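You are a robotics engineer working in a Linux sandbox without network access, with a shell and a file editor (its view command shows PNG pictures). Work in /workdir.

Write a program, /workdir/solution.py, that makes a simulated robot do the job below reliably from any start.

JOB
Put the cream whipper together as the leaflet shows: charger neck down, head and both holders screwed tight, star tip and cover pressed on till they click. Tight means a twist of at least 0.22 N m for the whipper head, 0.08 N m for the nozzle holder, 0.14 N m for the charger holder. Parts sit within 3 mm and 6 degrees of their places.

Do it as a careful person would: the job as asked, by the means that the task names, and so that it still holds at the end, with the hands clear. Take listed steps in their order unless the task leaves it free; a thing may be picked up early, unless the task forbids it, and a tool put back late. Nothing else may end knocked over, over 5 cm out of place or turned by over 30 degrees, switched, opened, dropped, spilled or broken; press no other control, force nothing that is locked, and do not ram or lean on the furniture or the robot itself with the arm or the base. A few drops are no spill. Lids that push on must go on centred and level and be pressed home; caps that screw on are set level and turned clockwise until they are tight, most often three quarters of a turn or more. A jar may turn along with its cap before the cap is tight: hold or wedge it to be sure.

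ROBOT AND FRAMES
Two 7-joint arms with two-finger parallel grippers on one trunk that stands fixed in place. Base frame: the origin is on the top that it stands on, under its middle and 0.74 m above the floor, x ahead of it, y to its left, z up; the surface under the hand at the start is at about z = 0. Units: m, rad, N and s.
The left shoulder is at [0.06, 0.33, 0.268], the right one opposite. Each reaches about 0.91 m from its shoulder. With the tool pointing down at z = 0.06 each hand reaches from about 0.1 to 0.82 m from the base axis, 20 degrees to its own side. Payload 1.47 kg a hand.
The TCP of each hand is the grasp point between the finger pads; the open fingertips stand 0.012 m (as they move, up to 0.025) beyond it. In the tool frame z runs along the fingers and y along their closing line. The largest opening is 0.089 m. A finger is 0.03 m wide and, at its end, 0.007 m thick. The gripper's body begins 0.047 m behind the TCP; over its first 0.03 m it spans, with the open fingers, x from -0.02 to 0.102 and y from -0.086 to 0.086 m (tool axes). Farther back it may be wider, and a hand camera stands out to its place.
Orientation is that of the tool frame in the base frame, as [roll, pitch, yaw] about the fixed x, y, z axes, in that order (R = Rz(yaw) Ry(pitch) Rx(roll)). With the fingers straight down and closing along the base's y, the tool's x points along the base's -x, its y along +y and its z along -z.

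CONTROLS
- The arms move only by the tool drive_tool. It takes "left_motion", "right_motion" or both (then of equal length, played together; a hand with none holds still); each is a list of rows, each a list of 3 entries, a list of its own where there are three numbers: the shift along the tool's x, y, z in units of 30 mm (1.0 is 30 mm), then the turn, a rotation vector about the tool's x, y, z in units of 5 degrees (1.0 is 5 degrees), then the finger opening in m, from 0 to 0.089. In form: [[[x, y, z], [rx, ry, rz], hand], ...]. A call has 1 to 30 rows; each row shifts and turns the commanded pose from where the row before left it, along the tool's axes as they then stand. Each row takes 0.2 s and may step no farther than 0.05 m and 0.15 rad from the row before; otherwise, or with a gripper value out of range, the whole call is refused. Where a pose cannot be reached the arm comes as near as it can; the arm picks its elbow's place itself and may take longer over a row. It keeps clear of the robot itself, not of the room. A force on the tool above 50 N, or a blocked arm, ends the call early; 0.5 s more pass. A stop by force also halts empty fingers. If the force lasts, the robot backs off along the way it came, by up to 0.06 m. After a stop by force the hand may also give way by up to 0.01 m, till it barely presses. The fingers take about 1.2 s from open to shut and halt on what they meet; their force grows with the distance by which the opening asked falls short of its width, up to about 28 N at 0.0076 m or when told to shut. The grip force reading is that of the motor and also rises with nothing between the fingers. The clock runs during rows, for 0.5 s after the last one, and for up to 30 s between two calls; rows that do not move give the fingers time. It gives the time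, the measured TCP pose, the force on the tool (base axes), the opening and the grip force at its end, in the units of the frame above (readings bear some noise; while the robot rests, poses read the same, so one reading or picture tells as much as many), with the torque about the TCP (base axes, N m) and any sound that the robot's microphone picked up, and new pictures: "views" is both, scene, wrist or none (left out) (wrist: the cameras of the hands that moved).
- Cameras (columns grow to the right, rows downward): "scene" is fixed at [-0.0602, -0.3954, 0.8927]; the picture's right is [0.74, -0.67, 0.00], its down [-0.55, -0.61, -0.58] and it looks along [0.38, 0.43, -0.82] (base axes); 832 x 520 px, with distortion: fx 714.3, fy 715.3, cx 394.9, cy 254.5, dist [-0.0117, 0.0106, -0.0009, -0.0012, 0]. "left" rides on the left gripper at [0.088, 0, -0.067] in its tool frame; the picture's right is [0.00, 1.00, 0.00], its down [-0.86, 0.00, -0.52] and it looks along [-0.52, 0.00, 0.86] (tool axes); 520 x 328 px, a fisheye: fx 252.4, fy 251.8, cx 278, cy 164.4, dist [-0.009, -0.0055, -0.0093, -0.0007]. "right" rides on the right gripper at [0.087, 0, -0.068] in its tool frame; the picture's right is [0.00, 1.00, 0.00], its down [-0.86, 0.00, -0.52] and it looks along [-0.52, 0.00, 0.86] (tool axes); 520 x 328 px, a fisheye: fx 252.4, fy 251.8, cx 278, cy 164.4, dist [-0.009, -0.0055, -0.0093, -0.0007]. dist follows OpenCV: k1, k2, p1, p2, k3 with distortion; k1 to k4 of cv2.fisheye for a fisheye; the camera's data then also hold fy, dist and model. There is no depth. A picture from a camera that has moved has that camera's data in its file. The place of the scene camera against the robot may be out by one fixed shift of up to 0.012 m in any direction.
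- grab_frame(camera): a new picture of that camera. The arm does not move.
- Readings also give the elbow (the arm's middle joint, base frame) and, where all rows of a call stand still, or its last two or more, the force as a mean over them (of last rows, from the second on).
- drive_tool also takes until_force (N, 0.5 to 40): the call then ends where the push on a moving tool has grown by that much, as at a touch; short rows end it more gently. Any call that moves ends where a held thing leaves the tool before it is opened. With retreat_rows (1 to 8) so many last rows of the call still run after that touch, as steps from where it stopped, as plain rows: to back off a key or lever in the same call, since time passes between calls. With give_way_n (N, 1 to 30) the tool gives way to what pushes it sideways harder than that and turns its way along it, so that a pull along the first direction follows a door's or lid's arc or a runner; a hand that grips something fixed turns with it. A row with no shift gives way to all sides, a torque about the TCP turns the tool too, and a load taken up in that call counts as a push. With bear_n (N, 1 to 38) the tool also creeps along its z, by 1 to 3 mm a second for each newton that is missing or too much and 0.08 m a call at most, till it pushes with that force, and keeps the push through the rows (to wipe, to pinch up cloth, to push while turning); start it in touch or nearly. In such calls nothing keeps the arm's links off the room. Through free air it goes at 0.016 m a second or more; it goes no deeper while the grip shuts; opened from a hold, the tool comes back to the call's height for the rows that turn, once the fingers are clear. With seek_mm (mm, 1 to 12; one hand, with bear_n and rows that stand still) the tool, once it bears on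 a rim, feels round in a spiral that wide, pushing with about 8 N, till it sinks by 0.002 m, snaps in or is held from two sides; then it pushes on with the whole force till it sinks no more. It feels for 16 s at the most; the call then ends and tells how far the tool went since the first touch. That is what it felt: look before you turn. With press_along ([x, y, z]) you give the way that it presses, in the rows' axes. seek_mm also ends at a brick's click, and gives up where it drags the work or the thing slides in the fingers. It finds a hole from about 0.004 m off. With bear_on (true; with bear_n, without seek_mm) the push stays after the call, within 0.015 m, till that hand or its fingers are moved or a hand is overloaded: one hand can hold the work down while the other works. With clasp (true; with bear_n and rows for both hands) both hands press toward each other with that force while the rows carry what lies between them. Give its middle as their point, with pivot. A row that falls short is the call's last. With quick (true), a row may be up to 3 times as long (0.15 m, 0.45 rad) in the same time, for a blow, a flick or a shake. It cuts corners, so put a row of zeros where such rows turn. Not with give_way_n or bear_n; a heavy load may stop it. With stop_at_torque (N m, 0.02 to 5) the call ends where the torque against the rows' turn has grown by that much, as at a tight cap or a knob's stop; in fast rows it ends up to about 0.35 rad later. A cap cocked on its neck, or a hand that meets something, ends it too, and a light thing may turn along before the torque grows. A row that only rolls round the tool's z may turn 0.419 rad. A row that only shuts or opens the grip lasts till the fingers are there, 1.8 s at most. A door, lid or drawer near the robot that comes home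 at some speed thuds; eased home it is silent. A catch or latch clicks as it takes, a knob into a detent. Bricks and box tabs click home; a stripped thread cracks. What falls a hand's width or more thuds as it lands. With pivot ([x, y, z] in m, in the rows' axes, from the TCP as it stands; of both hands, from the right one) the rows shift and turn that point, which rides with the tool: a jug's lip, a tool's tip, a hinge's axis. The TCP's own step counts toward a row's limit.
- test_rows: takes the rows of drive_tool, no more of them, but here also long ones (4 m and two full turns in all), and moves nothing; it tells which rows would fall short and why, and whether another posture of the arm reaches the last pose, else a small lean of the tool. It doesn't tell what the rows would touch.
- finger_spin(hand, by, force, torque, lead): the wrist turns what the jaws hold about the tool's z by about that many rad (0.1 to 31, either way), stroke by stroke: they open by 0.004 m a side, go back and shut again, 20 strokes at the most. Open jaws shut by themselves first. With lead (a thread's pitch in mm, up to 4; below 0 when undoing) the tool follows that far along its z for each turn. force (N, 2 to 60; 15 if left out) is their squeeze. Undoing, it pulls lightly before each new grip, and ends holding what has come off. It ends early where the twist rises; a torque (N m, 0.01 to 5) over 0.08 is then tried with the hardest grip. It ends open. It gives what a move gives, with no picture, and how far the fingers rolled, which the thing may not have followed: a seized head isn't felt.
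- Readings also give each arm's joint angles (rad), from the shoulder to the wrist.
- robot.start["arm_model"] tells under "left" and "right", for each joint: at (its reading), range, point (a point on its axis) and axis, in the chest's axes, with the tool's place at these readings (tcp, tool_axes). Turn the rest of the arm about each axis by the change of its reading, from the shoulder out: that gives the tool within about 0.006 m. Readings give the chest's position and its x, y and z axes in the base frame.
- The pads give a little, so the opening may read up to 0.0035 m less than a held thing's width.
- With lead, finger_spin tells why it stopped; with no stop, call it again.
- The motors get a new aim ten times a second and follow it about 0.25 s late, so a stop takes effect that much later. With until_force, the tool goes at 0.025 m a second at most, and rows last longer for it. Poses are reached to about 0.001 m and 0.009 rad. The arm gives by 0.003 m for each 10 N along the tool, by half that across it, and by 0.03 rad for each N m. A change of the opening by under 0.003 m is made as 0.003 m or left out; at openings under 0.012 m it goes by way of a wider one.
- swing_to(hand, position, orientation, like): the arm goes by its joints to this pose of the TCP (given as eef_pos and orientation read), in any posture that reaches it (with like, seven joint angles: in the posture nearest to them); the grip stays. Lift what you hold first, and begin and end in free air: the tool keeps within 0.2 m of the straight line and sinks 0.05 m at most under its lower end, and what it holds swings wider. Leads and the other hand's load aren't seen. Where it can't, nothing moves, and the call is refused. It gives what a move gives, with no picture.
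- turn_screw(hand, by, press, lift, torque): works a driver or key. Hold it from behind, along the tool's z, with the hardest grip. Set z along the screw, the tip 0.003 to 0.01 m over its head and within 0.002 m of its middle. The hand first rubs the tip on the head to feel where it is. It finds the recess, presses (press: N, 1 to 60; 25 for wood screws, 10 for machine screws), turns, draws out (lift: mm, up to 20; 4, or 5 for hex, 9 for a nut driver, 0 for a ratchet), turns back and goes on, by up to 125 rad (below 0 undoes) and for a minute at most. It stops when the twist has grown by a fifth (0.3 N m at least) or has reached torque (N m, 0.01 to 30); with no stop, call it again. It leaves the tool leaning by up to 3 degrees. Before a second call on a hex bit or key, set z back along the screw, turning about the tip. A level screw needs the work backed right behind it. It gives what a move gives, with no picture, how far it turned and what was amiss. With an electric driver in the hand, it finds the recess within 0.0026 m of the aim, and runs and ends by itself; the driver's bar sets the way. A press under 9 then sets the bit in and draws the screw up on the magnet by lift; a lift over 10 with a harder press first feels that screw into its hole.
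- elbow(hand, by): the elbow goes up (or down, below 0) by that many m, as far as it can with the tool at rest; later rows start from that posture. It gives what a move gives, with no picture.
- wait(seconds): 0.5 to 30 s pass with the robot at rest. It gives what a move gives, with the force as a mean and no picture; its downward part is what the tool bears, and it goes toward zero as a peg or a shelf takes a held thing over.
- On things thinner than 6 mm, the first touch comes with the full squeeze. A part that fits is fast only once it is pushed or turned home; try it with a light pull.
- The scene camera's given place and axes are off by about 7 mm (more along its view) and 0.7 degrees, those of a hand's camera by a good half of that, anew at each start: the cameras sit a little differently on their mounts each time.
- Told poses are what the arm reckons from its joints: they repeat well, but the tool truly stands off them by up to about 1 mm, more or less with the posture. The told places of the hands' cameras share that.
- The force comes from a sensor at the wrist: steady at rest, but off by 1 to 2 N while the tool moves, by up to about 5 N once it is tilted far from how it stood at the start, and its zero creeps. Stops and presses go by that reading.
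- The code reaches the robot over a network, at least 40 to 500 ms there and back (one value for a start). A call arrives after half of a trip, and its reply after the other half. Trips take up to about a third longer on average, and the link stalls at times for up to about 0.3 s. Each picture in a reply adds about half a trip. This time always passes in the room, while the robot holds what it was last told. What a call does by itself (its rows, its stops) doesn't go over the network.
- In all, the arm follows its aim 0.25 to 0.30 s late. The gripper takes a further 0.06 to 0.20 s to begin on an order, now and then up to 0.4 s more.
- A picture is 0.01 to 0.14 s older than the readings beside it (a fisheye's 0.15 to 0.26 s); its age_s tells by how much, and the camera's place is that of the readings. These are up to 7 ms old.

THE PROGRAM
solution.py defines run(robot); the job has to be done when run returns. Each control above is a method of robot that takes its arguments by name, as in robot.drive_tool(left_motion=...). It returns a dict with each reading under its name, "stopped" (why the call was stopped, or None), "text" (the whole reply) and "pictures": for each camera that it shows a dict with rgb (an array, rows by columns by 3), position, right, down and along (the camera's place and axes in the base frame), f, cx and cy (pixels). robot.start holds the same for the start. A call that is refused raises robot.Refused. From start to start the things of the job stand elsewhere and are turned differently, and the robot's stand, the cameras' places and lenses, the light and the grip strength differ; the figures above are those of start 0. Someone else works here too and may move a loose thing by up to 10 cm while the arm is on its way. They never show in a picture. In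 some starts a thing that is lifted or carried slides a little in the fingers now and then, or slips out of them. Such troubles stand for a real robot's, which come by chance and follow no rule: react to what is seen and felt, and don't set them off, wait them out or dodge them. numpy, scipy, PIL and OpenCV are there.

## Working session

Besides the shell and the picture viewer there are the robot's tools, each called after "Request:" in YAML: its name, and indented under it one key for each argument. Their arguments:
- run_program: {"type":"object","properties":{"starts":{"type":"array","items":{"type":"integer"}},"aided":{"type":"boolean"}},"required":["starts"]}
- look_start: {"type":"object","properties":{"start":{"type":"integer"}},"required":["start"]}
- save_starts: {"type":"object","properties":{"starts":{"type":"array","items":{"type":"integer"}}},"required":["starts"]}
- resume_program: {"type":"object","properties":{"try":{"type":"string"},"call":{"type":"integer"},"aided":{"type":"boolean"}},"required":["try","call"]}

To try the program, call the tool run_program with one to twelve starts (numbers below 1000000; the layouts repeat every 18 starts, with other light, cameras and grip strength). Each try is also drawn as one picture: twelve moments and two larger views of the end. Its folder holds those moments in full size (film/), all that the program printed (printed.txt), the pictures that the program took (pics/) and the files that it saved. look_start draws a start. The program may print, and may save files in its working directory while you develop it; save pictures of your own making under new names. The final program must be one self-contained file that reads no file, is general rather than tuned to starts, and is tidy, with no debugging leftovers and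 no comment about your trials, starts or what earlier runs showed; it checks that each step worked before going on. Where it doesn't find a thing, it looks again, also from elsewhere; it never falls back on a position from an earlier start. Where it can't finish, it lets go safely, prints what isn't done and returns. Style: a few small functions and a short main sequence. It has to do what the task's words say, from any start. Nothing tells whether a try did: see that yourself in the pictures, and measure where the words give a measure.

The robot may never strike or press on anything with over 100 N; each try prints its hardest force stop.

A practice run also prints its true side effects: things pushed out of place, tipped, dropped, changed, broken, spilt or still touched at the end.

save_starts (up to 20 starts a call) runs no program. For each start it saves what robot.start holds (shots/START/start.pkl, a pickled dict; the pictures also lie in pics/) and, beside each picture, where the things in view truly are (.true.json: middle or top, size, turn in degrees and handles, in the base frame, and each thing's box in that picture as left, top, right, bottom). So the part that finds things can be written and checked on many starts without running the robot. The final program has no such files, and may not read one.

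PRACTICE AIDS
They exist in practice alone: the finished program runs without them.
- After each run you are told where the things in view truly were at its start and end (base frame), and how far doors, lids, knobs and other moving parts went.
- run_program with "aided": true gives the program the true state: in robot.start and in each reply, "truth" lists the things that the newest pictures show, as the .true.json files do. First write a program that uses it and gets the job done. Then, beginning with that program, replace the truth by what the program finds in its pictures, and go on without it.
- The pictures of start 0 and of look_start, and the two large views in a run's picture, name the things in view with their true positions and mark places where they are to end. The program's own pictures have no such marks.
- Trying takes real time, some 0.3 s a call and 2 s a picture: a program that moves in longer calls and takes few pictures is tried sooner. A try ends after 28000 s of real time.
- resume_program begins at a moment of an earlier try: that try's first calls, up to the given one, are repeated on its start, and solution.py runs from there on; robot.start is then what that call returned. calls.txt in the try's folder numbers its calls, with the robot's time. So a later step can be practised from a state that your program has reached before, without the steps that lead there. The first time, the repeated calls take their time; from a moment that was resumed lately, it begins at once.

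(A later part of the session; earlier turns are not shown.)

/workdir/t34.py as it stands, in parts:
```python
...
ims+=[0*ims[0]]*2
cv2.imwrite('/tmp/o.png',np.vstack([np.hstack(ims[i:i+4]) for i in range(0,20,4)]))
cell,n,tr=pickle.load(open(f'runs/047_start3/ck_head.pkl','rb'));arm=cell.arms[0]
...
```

```bash
cd /workdir && python - <<'E'
import cv2,glob,numpy as np
fs=[(2,458),(2,820),(6,938),(6,1076),(10,868),(14,944),(14,1220),(7,1199),(9,494),(11,945)]
ims=[]
for s,n in fs:
    f=glob.glob(f'runs/047_start{s}/o{n:04d}_inspect*')[0];im=cv2.imread(f)[:,:600];im=np.pad(im,((0,0),(0,600-im.shape[1]),(0,0)))
    cv2.putText(im,f'{s} #{n}',(5,20),0,0.6,(0,255,255),2);ims.append(im)
ims+=[ims[0]*0]*2
cv2.imwrite('/tmp/o.png',np.vstack([np.hstack(ims[i:i+3]) for i in range(0,12,3)]))
E
for a in "2 820" "6 938" "6 1076" "10 868" "14 944" "14 1220" "7 1199"; do set -- $a; echo "-- $a"; grep -v 'stops so far' runs/047_start$1/log.txt | grep -B5 "#$2 inspect" | sed 's/\[ */[/g; s/  */ /g; s/d\[[^]]*\]//g' | cut -c1-190; done
```

```text
-- 2 820
 #791 picked star tip o19.3
 #801 find_in_hand star tip 0.39  err[0.9 -0.2 0.1] tilt0/1 | whipper 0.51  err[1.1 0.4 0. ] tilt0/0 rel[-16.1 -0.1 215.1] tilt0.0
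 #806 find_in_hand star tip 0.39  err[1.8 0.6 -0.2] tilt0/1 | whipper 0.49  err[1.2 0.7 0. ] tilt0/0 rel[-17.1 -0.2 198.8] tilt0.0
 #807 lower True z190.7 F[0.5 -1.6 -1.2]
 #814 push<15 clicked False z200.8
 #820 inspect star tip 0.26  err[-2. 3.1 1.5] tilt4/3 | whipper 0.19  err[-6.2 3.8 0. ] tilt0/0 rel[-23.1 -0.2 190.5] tilt3.7
-- 6 938
 #918 find_in_hand star tip 0.45  err[-0.1 -0.6 0.6] tilt0/0 | whipper 0.58  err[-0.4 -1. 0. ] tilt0/0 rel[-17. 0.1 214.6] tilt0.1
 #923 find_in_hand star tip 0.41  err[-0.1 -1.1 0.2] tilt0/1 | whipper 0.60  err[-0.3 -1. 0. ] tilt0/0 rel[-18. 0.1 198.2] tilt0.1
 #924 lower True z190.4 F[-0.3 4.4 0.1]
 #932 push<15 clicked False z205.7
 #933 1597s w3832 release drive l p[338. 37.5 205.5] F[0. 4.7 -0.8] Mz0.050 o27.2 g0 j7 2.59 heard: thud
 #938 inspect star tip 0.14  err[-28.2 49.8 193.3] tilt2/99 | whipper 0.60  err[0. -0.7 0. ] tilt0/0 rel[-19.1 1.8 183.3] tilt1.5
-- 6 1076
 #1050 find_in_hand star tip 0.39  err[-0.6 -1.1 0.8] tilt0/1 | whipper 0.59  err[-0.2 -2. 0. ] tilt0/0 rel[-17.1 -0.7 198.9] tilt0.2
 #1055 find_in_hand star tip 0.39  err[-0. -2.2 0.1] tilt0/1 | whipper 0.59  err[-0.1 -2.4 0. ] tilt0/0 rel[-18.5 0.4 199.1] tilt0.2
 #1060 find_in_hand star tip 0.40  err[0.2 -0.9 1. ] tilt0/1 | whipper 0.58  err[-0.1 -2.1 0. ] tilt0/0 rel[-17.1 0.2 199. ] tilt0.4
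 #1061 lower True z190.7 F[0.4 5. -0.7]
 #1070 push<15 clicked False z197.6
 #1076 inspect star tip 0.16  err[-7.4 7.5 -3. ] tilt6/4 | whipper 0.06  err[-6.7 7.9 0. ] tilt0/0 rel[-18.1 1.4 184.1] tilt5.6
-- 10 868
 #814 find_in_hand star tip 0.38  err[0.3 0.4 0.2] tilt0/3 | whipper 0.55  err[0.7 1. 0. ] tilt0/0 rel[-19.1 2.1 203.2] tilt0.0
 in hand moved [-2.2 1.2 3.5] 0deg
 #819 find_in_hand star tip 0.43  err[0.9 0.9 -0. ] tilt0/2 | whipper 0.56  err[0.5 1.2 0. ] tilt0/0 rel[-18. 0.6 199. ] tilt0.0
 #856 lower True z192.5 F[-0.5 0. 1.8]
 #862 push<15 clicked False z208.5
 #868 inspect star tip 0.60  err[1. 1.4 0.1] tilt23/22 | whipper 0.52  err[1. 1.3 0. ] tilt0/0 rel[-17.4 -0.7 191.5] tilt22.7
-- 14 944
 #925 find_in_hand star tip 0.42  err[-0.7 2.6 1.9] tilt0/1 | whipper 0.54  err[0.3 2.7 0. ] tilt0/0 rel[-18.1 -0.4 201.9] tilt0.0
 in hand moved [-2.2 -0.9 3.2] 0deg
 #930 find_in_hand star tip 0.40  err[-0.3 3.4 2.4] tilt0/1 | whipper 0.54  err[-0.1 3.7 0. ] tilt0/0 rel[-18. 0.4 199.4] tilt0.1
 #931 lower True z191.3 F[0.1 -1.7 1. ]
 #938 push<15 clicked False z199.3
 #944 inspect star tip 0.18  err[-3.4 -7.5 7.3] tilt10/3 | whipper 0.07  err[-3.8 -7.6 0. ] tilt0/0 rel[-21.3 -0.1 194.6] tilt9.8
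-- 14 1220
 #1202 find_in_hand cover 0.46  err[-0.2 2.4 -0.8] tilt0/0 | whipper 0.52  err[1.6 0.9 0. ] tilt0/0 rel[-17.5 -2. 226.7] tilt0.1
 #1207 find_in_hand cover 0.42  err[0.6 1.4 -1. ] tilt0/0 | whipper 0.53  err[2. 0.6 0. ] tilt0/0 rel[-16.8 -0.6 227.5] tilt0.3
 #1208 lower True z196.3 F[-0.4 -0.2 3.6]
 #1213 2030s w4438 push drive r p[336.4 -81.3 209.7] F[-3.2 0.3 17.8] Mz0.110 o20.0 g28 j7 2.65 heard: snap
 #1214 push<15 clicked True z213.3
 #1220 inspect cover 0.20  err[3.2 -5.6 2.3] tilt3/2 | whipper 0.11  err[0.5 -6.8 0. ] tilt0/0 rel[-19.3 2.2 196.8] tilt2.8
-- 7 1199
 #1176 find_in_hand cover 0.59  err[-0.8 0.6 -0.4] tilt0/0 | whipper 0.55  err[-1.1 0.1 0. ] tilt0/0 rel[-17.2 1. 243.1] tilt0.0
 #1181 find_in_hand cover 0.61  err[-1.4 0.7 -0.4] tilt0/0 | whipper 0.58  err[-0.8 0.7 0. ] tilt0/0 rel[-17.3 -0.9 227.1] tilt0.0
 #1186 find_in_hand cover 0.62  err[-0.9 0.1 -0.4] tilt0/0 | whipper 0.56  err[-1.2 0. 0. ] tilt0/0 rel[-18. 0.2 227.1] tilt0.0
 #1187 lower True z197.5 F[-0.4 0.5 1.6]
 #1193 push<15 clicked True z214.8
 #1199 inspect cover 0.40  err[-1.5 -1.6 -0.1] tilt7/1 | whipper 0.12  err[2.3 -6.7 0. ] tilt0/0 rel[-22.3 -0.7 196.5] tilt6.8
```

View /tmp/o.png

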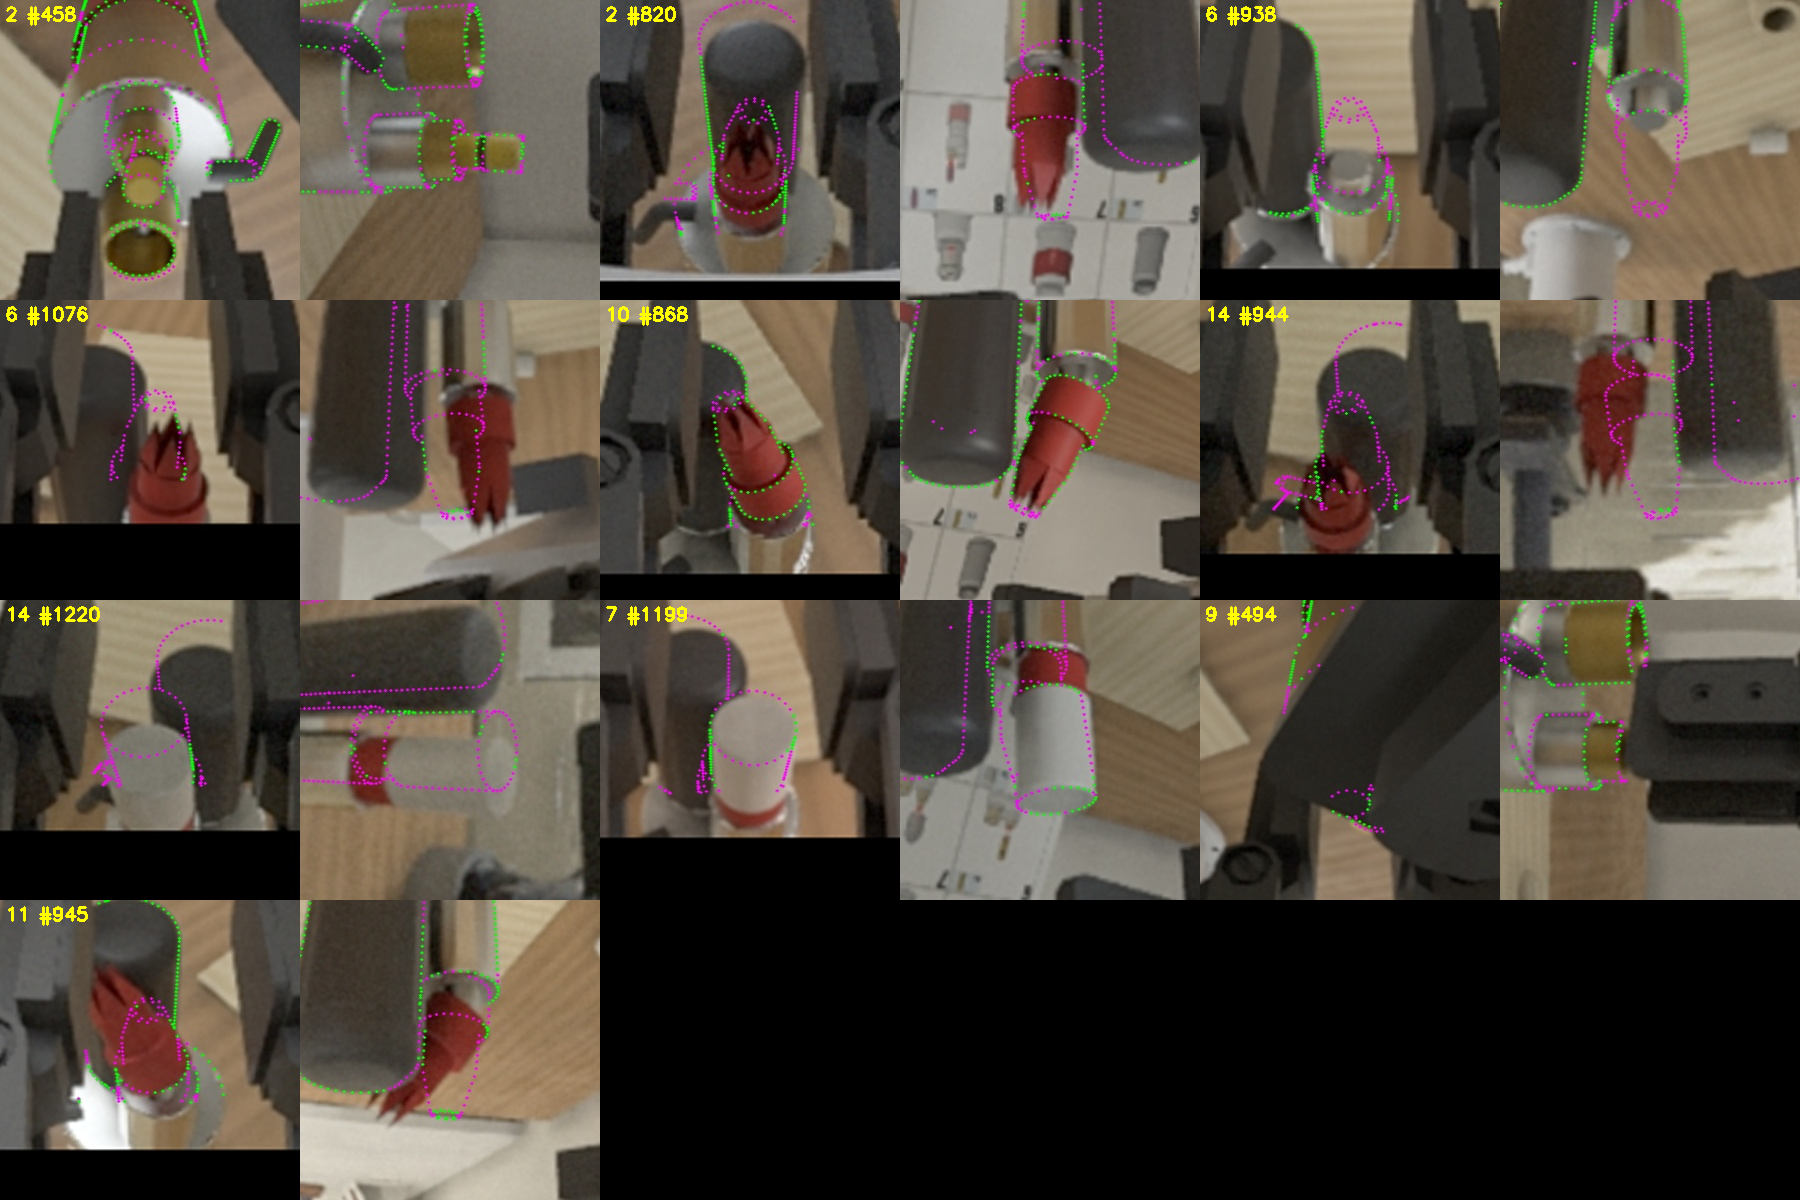

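```bash
cd /workdir && show(){ echo "-- $1"; awk -v a=$2 -v b=$3 '{n=substr($1,2)+0} n>=a&&n<=b' runs/047_start$1/calls_full.txt | sed 's/\[ */[/g; s/  */ /g; s/ w[0-9]* / /; s/{[^}]*}//; s/ j7.*stopped/ STOP/; s/ j7 [-0-9.]*//; s/stops so far.*//' | cut -c1-100; }; show 6 924 933; show 6 1061 1071; show 11 930 940; show 14 931 939; show 7 1187 1194; grep -h 'plan star\|plan cover' runs/047_*/log.txt | awk '{print $2,$3,$4,$5,$6,$7}' | tr '\n' ';'
```

```text
-- 6
 #924 1586s dab drive l  p[337.8 37.6 201.5] F[-0.3 4.4 0.1] Mz0.050 o19.6 g28 STOP in row 7 (left h
 #925 1587s push drive l p[337.9 37.6 201.5] F[-0.4 4.3 2. ] Mz0.050 o19.6 g28 
 #926 1588s push drive l p[337.8 37.5 201. ] F[-0.4 4.4 5.9] Mz0.070 o19.6 g28 
 #927 1589s push drive l p[337.9 37.5 200.6] F[-0.7 4.3 8.5] Mz0.080 o19.6 g28 
 #928 1590s push drive l p[338. 37.6 199.2] F[-0.7 4.2 9.9] Mz0.100 o19.6 g28 
 #929 1591s push drive l p[338.1 37.5 198.9] F[-0.8 4.3 11.5] Mz0.100 o19.6 g28 
 #930 1592s push drive l p[338.1 37.5 198.7] F[-1.1 4.2 14.3] Mz0.090 o19.6 g28 
 #931 1593s push drive l p[337.8 37.6 198.7] F[0.6 2.9 19.7] Mz0.090 o19.6 g28 
 #932 1596s push drive l p[337.9 37.5 205.7] F[0.1 4.7 -0.9] Mz0.060 o19.6 g28 
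 #933 1597s release drive l p[338. 37.5 205.5] F[0. 4.7 -0.8] Mz0.050 o27.2 g0 heard: thud
-- 6
 #1061 1804s dab drive l  p[341.1 36. 198.4] F[0.4 5. -0.7] Mz0.220 o18.8 g28 STOP in row 8 (left ha
 #1062 1805s push drive l p[341.1 36. 198.6] F[0.3 4.9 2.6] Mz0.200 o18.8 g28 
 #1063 1806s push drive l p[341.1 36. 198.3] F[0.3 4.8 5. ] Mz0.210 o18.8 g28 
 #1064 1807s push drive l p[341.2 36.3 197.8] F[0.3 4.6 7.6] Mz0.200 o18.8 g28 
 #1065 1808s push drive l p[341.2 36.3 197.4] F[0.2 4.3 9.8] Mz0.170 o18.8 g28 
 #1066 1809s push drive l p[341.1 36.3 196.2] F[0.7 4.2 11.6] Mz0.250 o18.8 g28 
 #1067 1810s push drive l p[341.1 36.3 195.7] F[0.5 4.5 13.5] Mz0.230 o18.8 g28 
 #1068 1811s push drive l p[341.2 36.4 194.3] F[0.1 4.7 13. ] Mz0.190 o18.8 g28 
 #1069 1812s push drive l p[341.2 36.4 194.1] F[0.5 4.2 16.4] Mz0.220 o18.8 g28 
 #1070 1814s push drive l p[341.2 36.1 197.6] F[0.3 5.5 -6.2] Mz0.210 o18.8 g28 
 #1071 1816s release drive l p[341.5 35.5 197.5] F[0.6 4.7 0.4] Mz0.170 o26.8 g0 
-- 11
 #930 1674s look wait r  p[360.1 -117.8 208.1] F[0.8 0.3 -0.4] Mz0.090 o19.5 g28 
 #932 1679s dab drive r  p[360.4 -118. 201.5] F[0.7 0.2 -0.2] Mz0.120 o19.5 g28 STOP in row 7 (right
 #933 1680s push drive r p[360.4 -117.9 201.6] F[0.9 0. 2.4] Mz0.140 o19.5 g28 
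 #934 1681s push drive r p[360.3 -118.1 200.4] F[0.9 -0.5 5.5] Mz0.140 o19.5 g28 
 #935 1682s push drive r p[360.3 -118. 200.1] F[0.7 -0.8 8. ] Mz0.150 o19.5 g28 
 #936 1683s push drive r p[360.4 -118.1 199.7] F[0.6 -1.5 10.9] Mz0.160 o19.5 g28 
 #937 1684s push drive r p[360.4 -117.7 198.7] F[0.2 -2. 14.2] Mz0.140 o19.5 g28 
 #938 1685s push drive r p[360.3 -117.9 198.6] F[1.1 -0.4 16.1] Mz0.120 o19.5 g28 
 #939 1687s push drive r p[360.2 -118.5 202.5] F[1.5 0.3 -0.5] Mz0.100 o19.5 g28 
 #940 1688s release drive r p[360. -118.5 202.5] F[1. 0.1 -0.3] Mz0.130 o27.7 g0 
-- 14
 #931 1590s dab drive r  p[336.4 -87.5 199. ] F[0.1 -1.7 1. ] Mz0.040 o19.6 g28 STOP in row 8 (right
 #932 1590s push drive r p[336.4 -87.5 199.1] F[-0.6 -1.2 5.1] Mz0.060 o19.6 g28 
 #933 1591s push drive r p[336.5 -87.4 198.9] F[-0.6 -1.5 7.1] Mz0.020 o19.6 g28 
 #934 1592s push drive r p[336.6 -87.5 198.1] F[-1.5 -1.1 11.3] Mz0.060 o19.6 g28 
 #935 1593s push drive r p[336.6 -87.5 197.9] F[-1.7 -1.3 12.8] Mz0.050 o19.6 g28 
 #936 1594s push drive r p[336.4 -87.3 197.1] F[-0.1 -1.5 16. ] Mz0.060 o19.6 g28 
 #937 1595s push drive r p[336.6 -87.3 196.7] F[-1.4 -1. 17.7] Mz-0.020 o19.6 g28 
 #938 1597s push drive r p[335.8 -87.6 199.3] F[-0.3 -1.7 -3.2] Mz0.080 o19.6 g28 
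 #939 1599s release drive r p[335.9 -87.3 199.5] F[-0.2 -1.9 2. ] Mz0.080 o27.6 g0 
-- 7
 #1187 1940s dab drive l  p[327.5 43.7 213.6] F[-0.4 0.5 1.6] Mz0.050 o20.4 g28 STOP in row 22 (left
 #1188 1941s push drive l p[327.5 43.7 213.5] F[-0.6 0.8 3.3] Mz0.040 o20.4 g28 
 #1189 1942s push drive l p[327.7 43.4 213.2] F[-1.6 1.3 7.7] Mz0.020 o20.4 g28 
 #1190 1942s push drive l p[327.6 43.7 213.3] F[-1. 0.7 9.5] Mz0.030 o20.4 g27 
 #1191 1943s push drive l p[327.8 43.7 213. ] F[-1.5 1. 12.3] Mz0.050 o20.4 g28 
 #1192 1944s push drive l p[327.3 44. 211.8] F[-3. 2.8 16. ] Mz-0.010 o20.4 g28 heard: snap / 
 #1193 1946s push drive l p[326.6 43.8 214.8] F[-0.4 0.3 -5.6] Mz0.040 o20.4 g28 
 #1194 1949s release drive l p[326.8 44. 214.5] F[-1.1 1.1 0.8] Mz0.050 o28.4 g0 
star tip left lean90 z13 w19+16;star tip left lean15 z-3 w19+16;cover right lean75 z17 w20+16 cpu2;star tip right lean90 z11 w19+16;cover right lean90 z17 w20+16 cpu0;star tip right lean90 z13 w19+16;cover none cpu4   ;cover right lean150 z19 w20+16 cpu1;cover none cpu3   ;cover right lean150 z19 w20+16 cpu1;cover none cpu3   ;cover left lean150 z19 w20+16 cpu1;cover right lean90 z17 w20+16 cpu0;star tip right lean90 z11 w19+16;cover right lean60 z5 w20+16 cpu3;star tip left lean90 z11 w19+16;cover left lean75 z17 w20+16 cpu0;star tip none cpu3  ;star tip left lean98 z19 w37+16;star tip left lean90 z11 w19+16;cover left lean90 z17 w20+16 cpu2;cover right lean75 z23 w20+16 cpu0;star tip left lean90 z11 w19+16;star tip left lean105 z15 w19+16;cover left lean90 z17 w20+16 cpu0;star tip left lean120 z17 w19+16;star tip right lean105 z13 w19+8;star tip right lean105 z15 w19+16;cover left lean90 z17 w20+16 cpu0;star tip left lean90 z13 w19+8;cover left lean90 z17 w20+16 cpu3;cover left lean105 z19 w20+16 cpu3;cover left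 lean105 z19 w20+16 cpu3;cover left lean105 z19 w20+16 cpu3;cover left lean90 z17 w20+16 cpu4;cover right lean120 z29 w20+16 cpu6;
```

```bash
cd /workdir && for s in 2 3 5 6 7 9 10 11 14; do echo "-- $s"; grep -v 'stops so far: [0-9]*$' runs/047_start$s/log.txt | sed -n '/=== star tip/,$p' | grep -E 'push<|snap|lower|inspect|TROUBLE|thud' | sed 's/\[ */[/g; s/  */ /g; s/d\[[^]]*\]//g; s/err\[[^]]*\]//; s/| whipper \([0-9.]*\)/w\1/; s/tilt0.0 rel/rel/; s/ w[0-9]* push drive//; s/Mz.*heard//; s/<run.*//; s/ tilt[0-9.]*$//' | cut -c1-110; done
```

```text
-- 2
 #807 lower True z190.7 F[0.5 -1.6 -1.2]
 #814 push<15 clicked False z200.8
 #820 inspect star tip 0.26   tilt4/3 w0.19  err[-6.2 3.8 0. ] rel[-23.1 -0.2 190.5]
 #820 TROUBLE the star tip does not sit right 
 #838 inspect star tip 0.56   tilt4/3 w0.54  err[0.5 -0.6 0. ] rel[-17.5 0.4 189.4]
 #859 1327s l p[353.5 -1. 245.3] F[-0.3 0.8 15.8] : snap
 #860 push<37 clicked True z245.3
 #875 inspect star tip 0.50   tilt5/5 w0.60  err[0.5 0.6 0. ] rel[-17.4 -0.2 185. ]
 #921 lower True z198.6 F[0.9 -1.5 0.7]
 #928 push<15 clicked False z218.3
 #934 inspect cover 0.67   tilt1/0 w0.57  err[1.4 -0. 0. ] rel[-17.6 -0.1 197.1]
 #958 1469s l p[353.4 -1.6 248.9] F[-0.9 0.9 23.6] : snap
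 #959 push<37 clicked True z249.3
 #972 inspect cover 0.65   tilt1/0 w0.60  err[-0.7 -0.6 0. ] rel[-18.1 0.2 196.7]
-- 3
 #838 lower True z189.4 F[-1.3 -0.5 1.8]
 #844 push<15 clicked False z202.5
 #850 inspect star tip 0.60   tilt3/3 w0.60  err[1.3 1.1 0. ] rel[-17.6 -0.1 192.1]
 #874 push<37 clicked True z247.3
 #886 inspect star tip 0.55   tilt4/3 w0.58  err[-0.5 -1.1 0. ] rel[-17.8 0.4 184.6]
 #933 lower True z198.5 F[-1.4 0.4 0.5]
 #940 push<15 clicked False z224.1
 #946 inspect cover 0.59   tilt1/0 w0.58  err[1.4 0.6 0. ] rel[-17.9 -0.2 197.3]
 #971 push<37 clicked True z250.6
 #983 inspect cover 0.66   tilt1/0 w0.58  err[-0.4 -1.2 0. ] rel[-17.8 0.1 196.6]
-- 5
 #827 lower True z190.5 F[0.2 0.4 -0.5]
 #834 push<15 clicked False z203.6
 #839 inspect star tip 0.56   tilt3/2 w0.56  err[1.9 1.5 0. ] rel[-17.3 0.5 192.9]
 #865 1391s r p[279.6 -52.3 244.5] F[-1. -1.7 12. ] : snap
 #866 push<37 clicked True z245.4
 #878 inspect star tip 0.59   tilt2/2 w0.60  err[-1.4 0. 0. ] rel[-17.8 0.3 184.5]
 #907 TROUBLE the left arm refused: it found no way there; nothing moved 
 #995 lower False z220.5 F[0.8 0.5 0.3]
 #1060 lower False z220.4 F[0.8 0.3 0.3]
 #1061 TROUBLE the cover does not go down into its place 
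 #1132 lower True z197.8 F[-0.1 -1.1 0.6]
 #1138 push<15 clicked False z229.4
 #1144 inspect cover 0.63   tilt1/0 w0.60  err[-0.1 0. 0. ] rel[-18. -0.1 197.4]
 #1167 1830s r p[281.3 -51.3 249.1] F[-0.6 -2.8 20.6] : snap
 #1168 push<37 clicked True z249.9
 #1180 inspect cover 0.64   tilt2/0 w0.63  err[-1.3 0. 0. ] rel[-18.1 -0.1 196.5]
-- 6
 #924 lower True z190.4 F[-0.3 4.4 0.1]
 #932 push<15 clicked False z205.7
 #933 1597s w3832 release drive l p[338. 37.5 205.5] F[0. 4.7 -0.8] : thud
 #938 inspect star tip 0.14   tilt2/99 w0.60  err[0. -0.7 0. ] rel[-19.1 1.8 183.3]
 #938 TROUBLE the star tip does not sit right 
 #957 inspect star tip 0.13   tilt9/99 w0.57  err[-0.3 -0.3 0. ] rel[-13.6 -1.3 189. ]
 #957 TROUBLE the left arm finds no free way 
 #957 TROUBLE the left arm finds no free way 
 #1061 lower True z190.7 F[0.4 5. -0.7]
 #1070 push<15 clicked False z197.6
 #1076 inspect star tip 0.16   tilt6/4 w0.06  err[-6.7 7.9 0. ] rel[-18.1 1.4 184.1]
 #1076 TROUBLE the star tip does not sit right 
 #1077 TROUBLE the right arm refused: it found no way there; nothing moved 
 #1077 TROUBLE the left arm finds no free way 
 #1097 inspect star tip 0.53   tilt4/4 w0.58  err[-0.1 -0.4 0. ] rel[-17.6 -0.1 187. ]
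 #1115 1917s l p[344.1 46.5 245.3] F[-1.8 0.7 12.2] : snap
 #1116 push<37 clicked True z245.5
 #1128 inspect star tip 0.56   tilt4/4 w0.57  err[-0.5 -0.3 0. ] rel[-17.5 -0.5 184.5]
 #1173 lower True z198.8 F[-0.1 4.9 -0.3]
 #1179 push<15 clicked False z218.9
 #1185 inspect cover 0.68   tilt1/0 w0.60  err[0. -2.2 0. ] rel[-17.7 -0.1 196.9]
 #1185 TROUBLE the left arm finds no free way 
 #1214 2091s l p[344.3 45.7 248.8] F[-2.5 1.3 24.7] : snap
 #1215 push<37 clicked True z249.3
 #1227 inspect cover 0.66   tilt1/0 w0.57  err[-0.3 -0.4 0. ] rel[-17.8 0. 196.4]
-- 7
 #892 TROUBLE the left arm refused: it found no way there; nothing moved 
 #913 TROUBLE the left arm refused: it found no way there; nothing moved 
 #965 TROUBLE the right arm refused: it found no way there; nothing moved 
 #993 TROUBLE the left arm refused: it found no way there; nothing moved 
 #1073 lower True z191.4 F[0.3 1.5 0.5]
 #1081 push<15 clicked False z200.2
 #1087 inspect star tip 0.52   tilt3/2 w0.56  err[0.2 1.3 0. ] rel[-17.2 -0.8 192.2]
 #1125 1844s l p[320.2 24.9 246. ] F[-0.3 0.5 0.3] : snap / stops so far: 1, the hardest at 50 N
 #1125 push<37 clicked True z246.0
 #1137 inspect star tip 0.51   tilt2/2 w0.53  err[0.4 -0.1 0. ] rel[-17.7 0.2 184.7]
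 #1187 lower True z197.5 F[-0.4 0.5 1.6]
 #1192 1944s l p[327.3 44. 211.8] F[-3. 2.8 16. ] : snap / stops so far: 1, the hardest at 50 N
 #1193 push<15 clicked True z214.8
 #1199 inspect cover 0.40   tilt7/1 w0.12  err[2.3 -6.7 0. ] rel[-22.3 -0.7 196.5]
 #1199 TROUBLE the cover does not sit right 
 #1219 inspect cover 0.51   tilt2/1 w0.54  err[-0. -0.4 0. ] rel[-17.8 -0.9 197. ]
-- 9
 #872 lower True z189.3 F[-0.4 -0.6 1.1]
 #878 push<15 clicked False z203.6
 #884 inspect star tip 0.52   tilt1/1 w0.54  err[0.7 2.1 0. ] rel[-17.6 0. 192.5]
 #908 1369s l p[226.6 58.6 243.3] F[-0.3 0.9 10.4] : snap
 #909 push<37 clicked True z243.4
 #921 inspect star tip 0.53   tilt1/0 w0.56  err[-0.2 1.2 0. ] rel[-17.9 0.2 184.4]
 #942 TROUBLE the left arm refused: it found no way there; nothing moved 
 #980 TROUBLE the left arm refused: it found no way there; nothing moved 
 #1017 TROUBLE the left arm refused: it found no way there; nothing moved 
 #1054 TROUBLE the left arm refused: it found no way there; nothing moved 
 #1093 TROUBLE the left arm refused: it found no way there; nothing moved 
 #1138 TROUBLE the right arm finds no free way 
 #1138 TROUBLE the cover could not be fitted 
-- 10
 #856 lower True z192.5 F[-0.5 0. 1.8]
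 #862 push<15 clicked False z208.5
 #868 inspect star tip 0.60   tilt23/22 w0.52  err[1. 1.3 0. ] rel[-17.4 -0.7 191.5]
 #868 TROUBLE the star tip does not sit right 
 #886 inspect star tip 0.58   tilt22/22 w0.58  err[-2.3 -0.4 0. ] rel[-17.6 0.4 191.9]
 #967 lower True z193.5 F[0.5 -0.6 0.7]
 #977 push<15 clicked False z213.3
 #983 inspect star tip 0.59   tilt7/7 w0.44  err[0.2 0.4 0. ] rel[-17.7 0.4 190.1]
 #1011 1518s r p[313.5 3.3 244.5] F[-1.4 -0.3 23.2] : snap
 #1012 push<37 clicked True z245.0
 #1027 inspect star tip 0.55   tilt6/5 w0.59  err[-0. 0.6 0. ] rel[-17.7 -0.3 184.5]
 #1070 lower True z198.8 F[0.8 0.6 2.3]
 #1076 1616s r p[306.8 22.2 220.8] F[-1.3 0.5 18.6] : snap
 #1077 push<15 clicked True z222.5
 #1083 inspect cover 0.33   tilt10/1 w0.19  err[-0.5 -3.4 0. ] rel[-16.9 -1.7 196.5]
 #1083 TROUBLE the right arm finds no free way 
-- 11
 #932 lower True z191.5 F[0.7 0.2 -0.2]
 #939 push<15 clicked False z202.5
 #945 inspect star tip 0.26   tilt4/35 w0.57  err[2.1 0.6 0. ] rel[-17.9 1.4 183.5]
 #998 1761s r p[352. -103.1 214.5] F[1.6 0.3 2.1] : snap
 #998 push<37 clicked True z214.5
 #1010 inspect star tip 0.55   tilt3/4 w0.59  err[0.3 0. 0. ] rel[-17.9 -0. 184.2]
 #1046 lower True z198.3 F[1.1 0.6 0.8]
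 #1052 push<15 clicked False z216.3
 #1058 inspect cover 0.52   tilt1/0 w0.60  err[1.9 0.1 0. ] rel[-17.8 -0.8 196.5]
 #1080 1884s r p[342.6 -102.9 249. ] F[-0.5 -2.1 17. ] : snap
 #1081 push<37 clicked True z250.5
 #1093 inspect cover 0.72   tilt1/0 w0.59  err[0.2 0.2 0. ] rel[-18. -0. 196.3]
-- 14
 #931 lower True z191.3 F[0.1 -1.7 1. ]
 #938 push<15 clicked False z199.3
 #944 inspect star tip 0.18   tilt10/3 w0.07  err[-3.8 -7.6 0. ] rel[-21.3 -0.1 194.6]
 #944 TROUBLE the star tip does not sit right 
 #963 inspect star tip 0.55   tilt3/3 w0.55  err[0.6 0.6 0. ] rel[-17.5 -0.3 188.9]
 #989 1680s r p[346.2 -95.8 243.1] F[-0.3 -1.8 24. ] : snap
 #990 push<37 clicked True z243.6
 #1002 inspect star tip 0.52   tilt4/4 w0.54  err[0.6 0.2 0. ] rel[-17.4 -0.5 183.9]
 #1150 TROUBLE the cover cannot be lined up 
 #1208 lower True z196.3 F[-0.4 -0.2 3.6]
 #1213 2030s r p[336.4 -81.3 209.7] F[-3.2 0.3 17.8] : snap
 #1214 push<15 clicked True z213.3
 #1220 inspect cover 0.20   tilt3/2 w0.11  err[0.5 -6.8 0. ] rel[-19.3 2.2 196.8]
 #1220 TROUBLE the cover does not sit right 
 #1241 inspect cover 0.62   tilt1/2 w0.54  err[0.4 0.7 0. ] rel[-18.4 -0.3 196.3]
```

```bash
cd /workdir && show(){ echo "-- $1"; awk -v a=$2 -v b=$3 '{n=substr($1,2)+0} n>=a&&n<=b' runs/047_start$1/calls_full.txt | sed 's/\[ */[/g; s/  */ /g; s/ w[0-9]* / /; s/{[^}]*}//; s/ j7.*stopped/ STOP/; s/ j7 [-0-9.]*//; s/stops so far.*//' | cut -c1-120; }; show 7 343 357;  show 7 1108 1126; for s in 2 3 5 6 7 9 10 11 14; do echo "-- $s"; grep -v 'stops so far: [0-9]*$' runs/047_start$s/log.txt | sed -n '/=== gasket/,/=== head/p' | grep -E 'push<|lower|inspect|TROUBLE|thud' | sed 's/\[ */[/g; s/  */ /g; s/d\[[^]]*\]//g; s/| whipper.*rel/rel/; s/<run.*//; s/ tilt[0-9.]*$//' | cut -c1-110; done; python - <<'E'
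import cv2,glob,numpy as np
fs=[(3,254),(11,239),(11,268)]
ims=[]
for s,n in fs:
    f=glob.glob(f'runs/047_start{s}/o{n:04d}_inspect*')[0];im=cv2.imread(f)[:,:600];im=np.pad(im,((0,0),(0,600-im.shape[1]),(0,0)))
    cv2.putText(im,f'{s} #{n}',(5,20),0,0.6,(0,255,255),2);ims.append(im)
cv2.imwrite('/tmp/o.png',np.hstack(ims))
E
```

```text
-- 7
 #343 552s push drive l p[328.3 4.7 157.3] F[-0.2 0.7 2.5] Mz0.000 o36.0 g0 
 #344 552s push drive l p[328.3 4.9 156.4] F[-0.6 0.9 3.6] Mz0.010 o36.0 g0 
 #345 553s push drive l p[328.5 4.7 156. ] F[-1.4 1.7 6.3] Mz0.010 o36.4 g1 
 #346 554s push drive l p[328.5 4.5 155.7] F[-0.4 1. 7.1] Mz0.010 o36.0 g0 
 #347 555s push drive l p[328.7 4.6 154.7] F[-0.5 0.9 7. ] Mz0.010 o36.0 g1 
 #348 556s push drive l p[328.5 4.1 152.7] F[-0.5 0.6 7.2] Mz0.010 o36.0 g1 
 #349 557s push drive l p[328.7 3.7 151.1] F[-0.5 0.7 7.4] Mz0.000 o36.0 g1 
 #350 558s push drive l p[328.7 3.8 149.8] F[-0.8 1.1 7.8] Mz0.010 o36.0 g0 
 #351 559s push drive l p[328.7 3.9 149.4] F[-1.7 1.7 10.7] Mz-0.010 o36.4 g1 
 #352 560s push drive l p[328.7 4.1 149.3] F[-1.6 0.5 11.1] Mz0.000 o36.8 g2 
 #353 561s push drive l p[328.6 4. 149.3] F[-1.2 1.7 12.6] Mz-0.020 o36.4 g2 
 #354 562s push drive l p[328.4 4.1 149.4] F[-1.2 0.8 2.2] Mz0.000 o36.0 g1 STOP in row 1 (left hand): the force on the 
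 #355 563s push drive l p[328.5 3.9 149.3] F[-1.8 1.3 4.6] Mz0.010 o36.4 g2 
 #356 564s push drive l p[328.6 3.8 149.3] F[-2.4 2. 6.7] Mz0.010 o36.4 g1 
 #357 565s push drive l p[328.7 3.6 149. ] F[-3. 2.7 10.4] Mz0.010 o36.4 g1 
-- 7
 #1108 1826s push drive l p[322.6 22.6 250.5] F[-0.4 0.6 10.1] Mz-0.010 o0.0 g20 
 #1109 1827s push drive l p[323.4 22.6 250.3] F[-0.7 0.8 11.9] Mz-0.010 o0.0 g20 
 #1110 1828s push drive l p[323.7 21.9 250.2] F[-0.7 0.4 14.4] Mz-0.010 o0.0 g20 
 #1111 1829s push drive l p[323.7 21.6 250. ] F[-0.4 0.3 15.7] Mz-0.010 o0.0 g20 
 #1112 1830s push drive l p[324.3 21.8 248.7] F[-0.7 0.4 15.6] Mz-0.040 o0.0 g22 
 #1113 1830s push drive l p[324.4 21. 248.6] F[-0.5 0.2 17. ] Mz-0.020 o0.0 g22 
 #1114 1831s push drive l p[324.9 21.2 248.3] F[-0.4 -0.2 19.6] Mz-0.020 o0.0 g22 
 #1115 1832s push drive l p[325. 20.5 247.8] F[-0.2 -0.3 21. ] Mz-0.020 o0.0 g22 
 #1116 1833s push drive l p[325.2 20.8 247.4] F[-0.4 -0.5 22.2] Mz-0.020 o0.0 g21 
 #1117 1834s push drive l p[324.5 20.3 245.6] F[-1.5 0.8 21.9] Mz-0.030 o0.0 g22 
 #1118 1835s push drive l p[324.4 20.4 245.5] F[-2. 0.5 24.9] Mz-0.030 o0.0 g22 
 #1119 1836s push drive l p[324.2 20.5 245.4] F[-2.3 0.7 26.6] Mz-0.040 o0.0 g22 
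 #1120 1837s push drive l p[324.2 20.4 245.4] F[-3.2 2.1 30.3] Mz-0.040 o0.0 g22 
 #1121 1838s push drive l p[324.3 20.3 245.3] F[-4.1 2.7 31.9] Mz-0.030 o0.0 g22 
 #1122 1839s push drive l p[324.2 20.4 245.3] F[-3.6 2.7 35. ] Mz-0.030 o0.0 g22 
 #1123 1840s push drive l p[324.3 20.3 245.3] F[-4.1 3.1 36.6] Mz-0.030 o0.0 g22 
 #1124 1840s push drive l p[324.2 20.4 245.2] F[-3.9 3.2 39.6] Mz-0.020 o0.0 g22 
 #1125 1844s push drive l p[320.2 24.9 246. ] F[-0.3 0.5 0.3] Mz-0.020 o0.0 g20 heard: snap / 
 #1126 1845s press_home drive l p[320.4 24.7 276.8] F[-0.6 0.5 0.2] Mz-0.020 o0.0 g20 
-- 2
 #244 lower True z131.5 F[0.7 0.3 1. ]
 #250 inspect gasket 0.71  err[-1. -1.3 -0.4] tilt6/6 rel[-0.2 0.2 128.2]
 #275 push<37 clicked False z150.0
 #287 inspect gasket 0.70  err[-0.3 -0.7 -0.1] tilt1/0 rel[-0.2 -0.3 120.4]
-- 3
 #248 lower True z132.1 F[-0.8 0.3 0.4]
 #254 inspect gasket 0.39  err[-0.7 0. -5.3] tilt1/16 rel[-0. -0.3 120.2]
-- 5
 #245 lower True z131.9 F[0.4 -0.4 1.2]
 #251 inspect gasket 0.68  err[0.3 -0. -0.4] tilt10/10 rel[0.4 0.6 127.2]
 #277 push<37 clicked False z149.8
 #289 inspect gasket 0.67  err[-0.6 0.6 -0. ] tilt0/0 rel[0.8 0.2 120.5]
-- 6
 #177 TROUBLE there is no place to put the gasket down 
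 #199 TROUBLE there is no place to put the gasket down 
 #276 lower True z131.3 F[0.1 0.7 0.3]
 #282 inspect gasket 0.70  err[-1.2 -0.7 0.2] tilt6/6 rel[0.6 -0.1 127.8]
 #308 push<37 clicked False z150.5
 #320 inspect gasket 0.71  err[-1. 0.2 0.1] tilt1/1 rel[1.4 0.4 120.6]
-- 7
 #322 lower True z131.5 F[-0.8 0.5 0.6]
 #328 inspect gasket 0.71  err[-1. -0.5 -0.3] tilt7/6 rel[0.4 0.2 128.2]
 #361 push<37 clicked False z149.9
 #373 inspect gasket 0.66  err[-0.4 -0.3 -0. ] tilt0/0 rel[-0. 0.2 120.5]
-- 9
 #177 TROUBLE there is no place to put the gasket down 
 #269 lower True z131.5 F[-0.1 -0.2 1.2]
 #275 inspect gasket 0.67  err[-1.4 1.6 0. ] tilt3/3 rel[1.2 0.7 129.5]
 #307 push<37 clicked False z148.3
 #319 inspect gasket 0.65  err[-0.4 0.9 -0. ] tilt1/0 rel[0.8 -0. 120.5]
-- 10
 #240 lower True z131.1 F[-0.9 0.2 0.8]
 #246 inspect gasket 0.71  err[0.6 -0.8 0.5] tilt8/7 rel[0.6 0.7 128. ]
 #273 push<37 clicked False z149.9
 #285 inspect gasket 0.68  err[-2.5 0.9 0. ] tilt0/0 rel[0.1 0.1 120.5]
-- 11
 #233 lower True z133.0 F[0. 0.6 -0.9]
 #239 inspect gasket 0.33  err[-0. -0.8 -3.6] tilt5/19 rel[1.1 0.3 122.9]
 #253 TROUBLE the hand did not get to the gasket 
 #268 inspect gasket 0.37  err[-4.9 -1.2 0.8] tilt4/15 rel[-3.1 -0.1 127.3]
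 #291 push<37 clicked False z149.6
 #303 inspect gasket 0.67  err[0.7 0.3 0.2] tilt5/5 rel[0.8 0.4 121.7]
-- 14
 #234 lower True z129.0 F[-0.4 -0.1 -0.2]
 #240 inspect gasket 0.83  err[-0.6 -1.1 0.1] tilt0/0 rel[0.4 -0.4 118.6]
```

View /tmp/o.png

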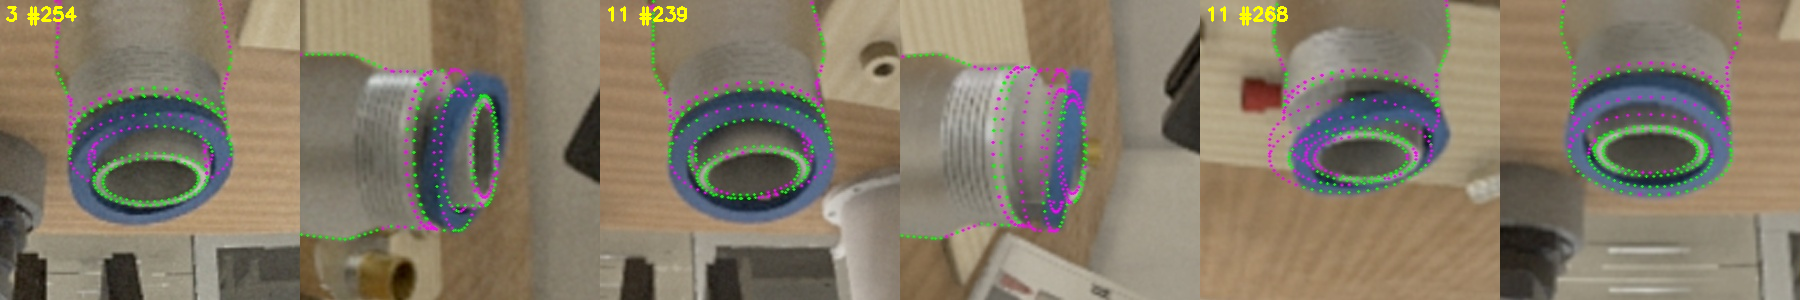

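```bash
cd /workdir && f(){ echo "-- $1"; grep -v 'stops so far: [0-9]*$' runs/047_start$1/log.txt | sed -n "/$2/,/$3/p" | grep -v '^Trouble\|review bottle\|note bottle' | sed 's/\[ */[/g; s/  */ /g; s/ d\[[^]]*\]//g; s/| whipper.*rel/rel/; s/<run.*//; s/{.*//' | cut -c1-130; }; f 5 '=== cover' '#1132'; f 14 '=== cover' '#1208'; f 6 '=== gasket' 'picked gasket'
```

```text
-- 5
=== cover #878 t1409 wall3368
 note cover 0.63 at[179.9 -224.3 19.9] err[-0.1 -0.3 0.9] tilt91/90
 #892 review cover cpu0
 plan cover left lean90 z17 w20+16 cpu2
 #906 picked cover o20.0
 #907 swing_to REFUSED it found no way there; nothing moved
 #907 TROUBLE the left arm refused: it found no way there; nothing moved 
 #907 > take_stock
 #935 find_in_hand cover 0.55 err[1.8 0.3 0.2] tilt0/179 rel[-16.9 0.5 242.7] tilt0.2
 #940 find_in_hand cover 0.53 err[2.4 0.8 0.4] tilt0/179 rel[-17.3 -0.6 226.9] tilt0.3
 #945 find_in_hand cover 0.54 err[2.4 1.5 0.4] tilt0/179 rel[-18. -0.2 226.9] tilt0.2
 #995 lower False z220.5 F[0.8 0.5 0.3]
 #1000 sight whipper 0.47 err[-2.9 -0.4 0. ] tilt0/0
 #1000 find_in_hand cover 0.52 err[1.5 -0.3 1.3] tilt0/179 rel[-18. 2.9 232.8] tilt0.3
 #1005 find_in_hand cover 0.56 err[1.7 0.8 0.1] tilt0/179 rel[-18.4 -1. 226.6] tilt0.3
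 #1010 find_in_hand cover 0.50 err[2.3 0.5 -0.2] tilt0/179 rel[-16.9 -0.3 226.3] tilt0.3
 #1060 lower False z220.4 F[0.8 0.3 0.3]
 #1061 TROUBLE the cover does not go down into its place 
 #1061 > take_stock
 #1081 > put_down
 #1084 1700s w4008 put_down drive l 
 note cover 0.70 at[215.5 421.5 10.8] err[0.5 1.5 0.8] tilt89/89
 #1099 review cover cpu0
 plan cover right lean75 z23 w20+16 cpu0
 #1110 sight cover 0.66 err[-2.3 1.6 0.8] tilt89/89
 #1115 picked cover o20.4
 route1 left cpu1 n0 watch
 #1126 find_in_hand cover 0.48 err[1. -0.2 0.2] tilt0/0 rel[-15.9 0.3 244.7] tilt0.1
 #1131 find_in_hand cover 0.57 err[1.3 0.2 0. ] tilt0/0 rel[-17.3 0.3 226.5] tilt0.1
 #1132 lower True z197.8 F[-0.1 -1.1 0.6]
-- 14
=== cover #1002 t1697 wall3920
 note cover 0.58 at[506.7 -196.1 16.9] err[0.7 0.9 1.9] tilt178/180
 #1014 review cover cpu0
 plan cover none cpu4
 #1014 > shift_aside
 plan cover right lean150 z19 w20+16 cpu1
 #1024 picked cover o20.0
 #1024 > put_down
 #1027 1740s w3976 put_down drive r 
 note cover 0.49 at[441.4 -254.9 24.3] err[1.4 2.1 0.3] tilt179/180
 #1039 review cover cpu0
 plan cover none cpu3
 #1039 > shift_aside
 plan cover right lean150 z19 w20+16 cpu1
 #1050 picked cover o19.6
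 #1050 > put_down
 #1053 1785s w4040 put_down drive r 
 note cover 0.52 at[439.6 -257.1 22.8] err[-0.4 -0.1 -1.2] tilt179/180
 #1065 review cover cpu0
 plan cover none cpu3
 #1065 > shift_aside
 plan cover left lean150 z19 w20+16 cpu1
 #1075 sight cover 0.36 err[6.2 0.7 -1.2] tilt179/180
 #1080 picked cover o20.4
 #1080 > put_down
 #1086 1844s w4115 put_down drive l 
 note cover 0.57 at[441.8 -250.9 19.6] err[-0.2 1.1 0.6] tilt90/90
 #1102 review cover cpu0
 plan cover right lean90 z17 w20+16 cpu0
 #1112 picked cover o20.0
 #1124 find_in_hand cover 0.42 err[-0.2 1.6 -0.3] tilt0/0 rel[-18. -1.3 243.2] tilt0.2
 #1129 find_in_hand cover 0.44 err[-0. 2.1 -0.6] tilt0/0 rel[-19.2 2.4 226.9] tilt0.3
 #1134 find_in_hand cover 0.46 err[0.4 1.1 -1.8] tilt0/0 rel[-14.9 -1.7 225.7] tilt0.0
 #1139 find_in_hand cover 0.41 err[-0.5 2.7 -0.1] tilt0/0 rel[-20.4 1.7 228.4] tilt0.0
 #1144 find_in_hand cover 0.42 err[0.6 0.1 -1.7] tilt0/0 rel[-15.2 -1. 225.8] tilt0.0
 #1149 find_in_hand cover 0.38 err[-0. 2.4 -0.1] tilt0/0 rel[-19.2 1.4 228.4] tilt0.0
 #1150 TROUBLE the cover cannot be lined up 
 #1150 > take_stock
 #1187 find_in_hand cover 0.46 err[0. 2.1 -0.2] tilt0/0 rel[-16.3 -1.4 241.3] tilt0.2
 #1192 find_in_hand cover 0.41 err[-0.2 2.1 -0.9] tilt0/0 rel[-17.7 1. 226.6] tilt0.1
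 #1197 find_in_hand cover 0.43 err[-0.3 1.5 -0.6] tilt0/0 rel[-18.5 2.1 226.9] tilt0.1
 #1202 find_in_hand cover 0.46 err[-0.2 2.4 -0.8] tilt0/0 rel[-17.5 -2. 226.7] tilt0.1
 #1207 find_in_hand cover 0.42 err[0.6 1.4 -1. ] tilt0/0 rel[-16.8 -0.6 227.5] tilt0.3
 #1208 lower True z196.3 F[-0.4 -0.2 3.6]
-- 6
=== gasket #162 t281 wall633
 note gasket 0.64 at[414.9 333.2 22.8] err[-1.1 -0.8 0.8] tilt1/0
 #177 review gasket cpu0
 plan gasket none cpu0
 #177 > unpeg
 plan gasket left lean0 z-9 w43+16 cpu0
 #177 TROUBLE there is no place to put the gasket down 
 #177 > take_stock
 note gasket 0.67 at[414.9 333.2 22.6] err[-1.1 -0.8 0.6] tilt0/0
 #199 review gasket cpu0
 plan gasket none cpu0
 #199 > unpeg
 plan gasket left lean0 z-9 w43+16 cpu0
 #199 TROUBLE there is no place to put the gasket down 
 #199 > take_stock
 note gasket 0.70 at[414.9 333.1 22.6] err[-1.1 -0.9 0.6] tilt1/0
 #221 review gasket cpu0
 plan gasket none cpu0
 #221 > unpeg
 plan gasket left lean0 z-9 w43+16 cpu0
 #233 414s w848 unpeg drive l 
 note gasket 0.75 at[351.2 419.5 3.4] err[-0.8 -0.5 0.4] tilt0/0
 #246 review gasket cpu0
 plan gasket left lean30 z9 w7+16 cpu0
 #254 445s w894 pick drive l 
 #257 picked gasket o5.2
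```

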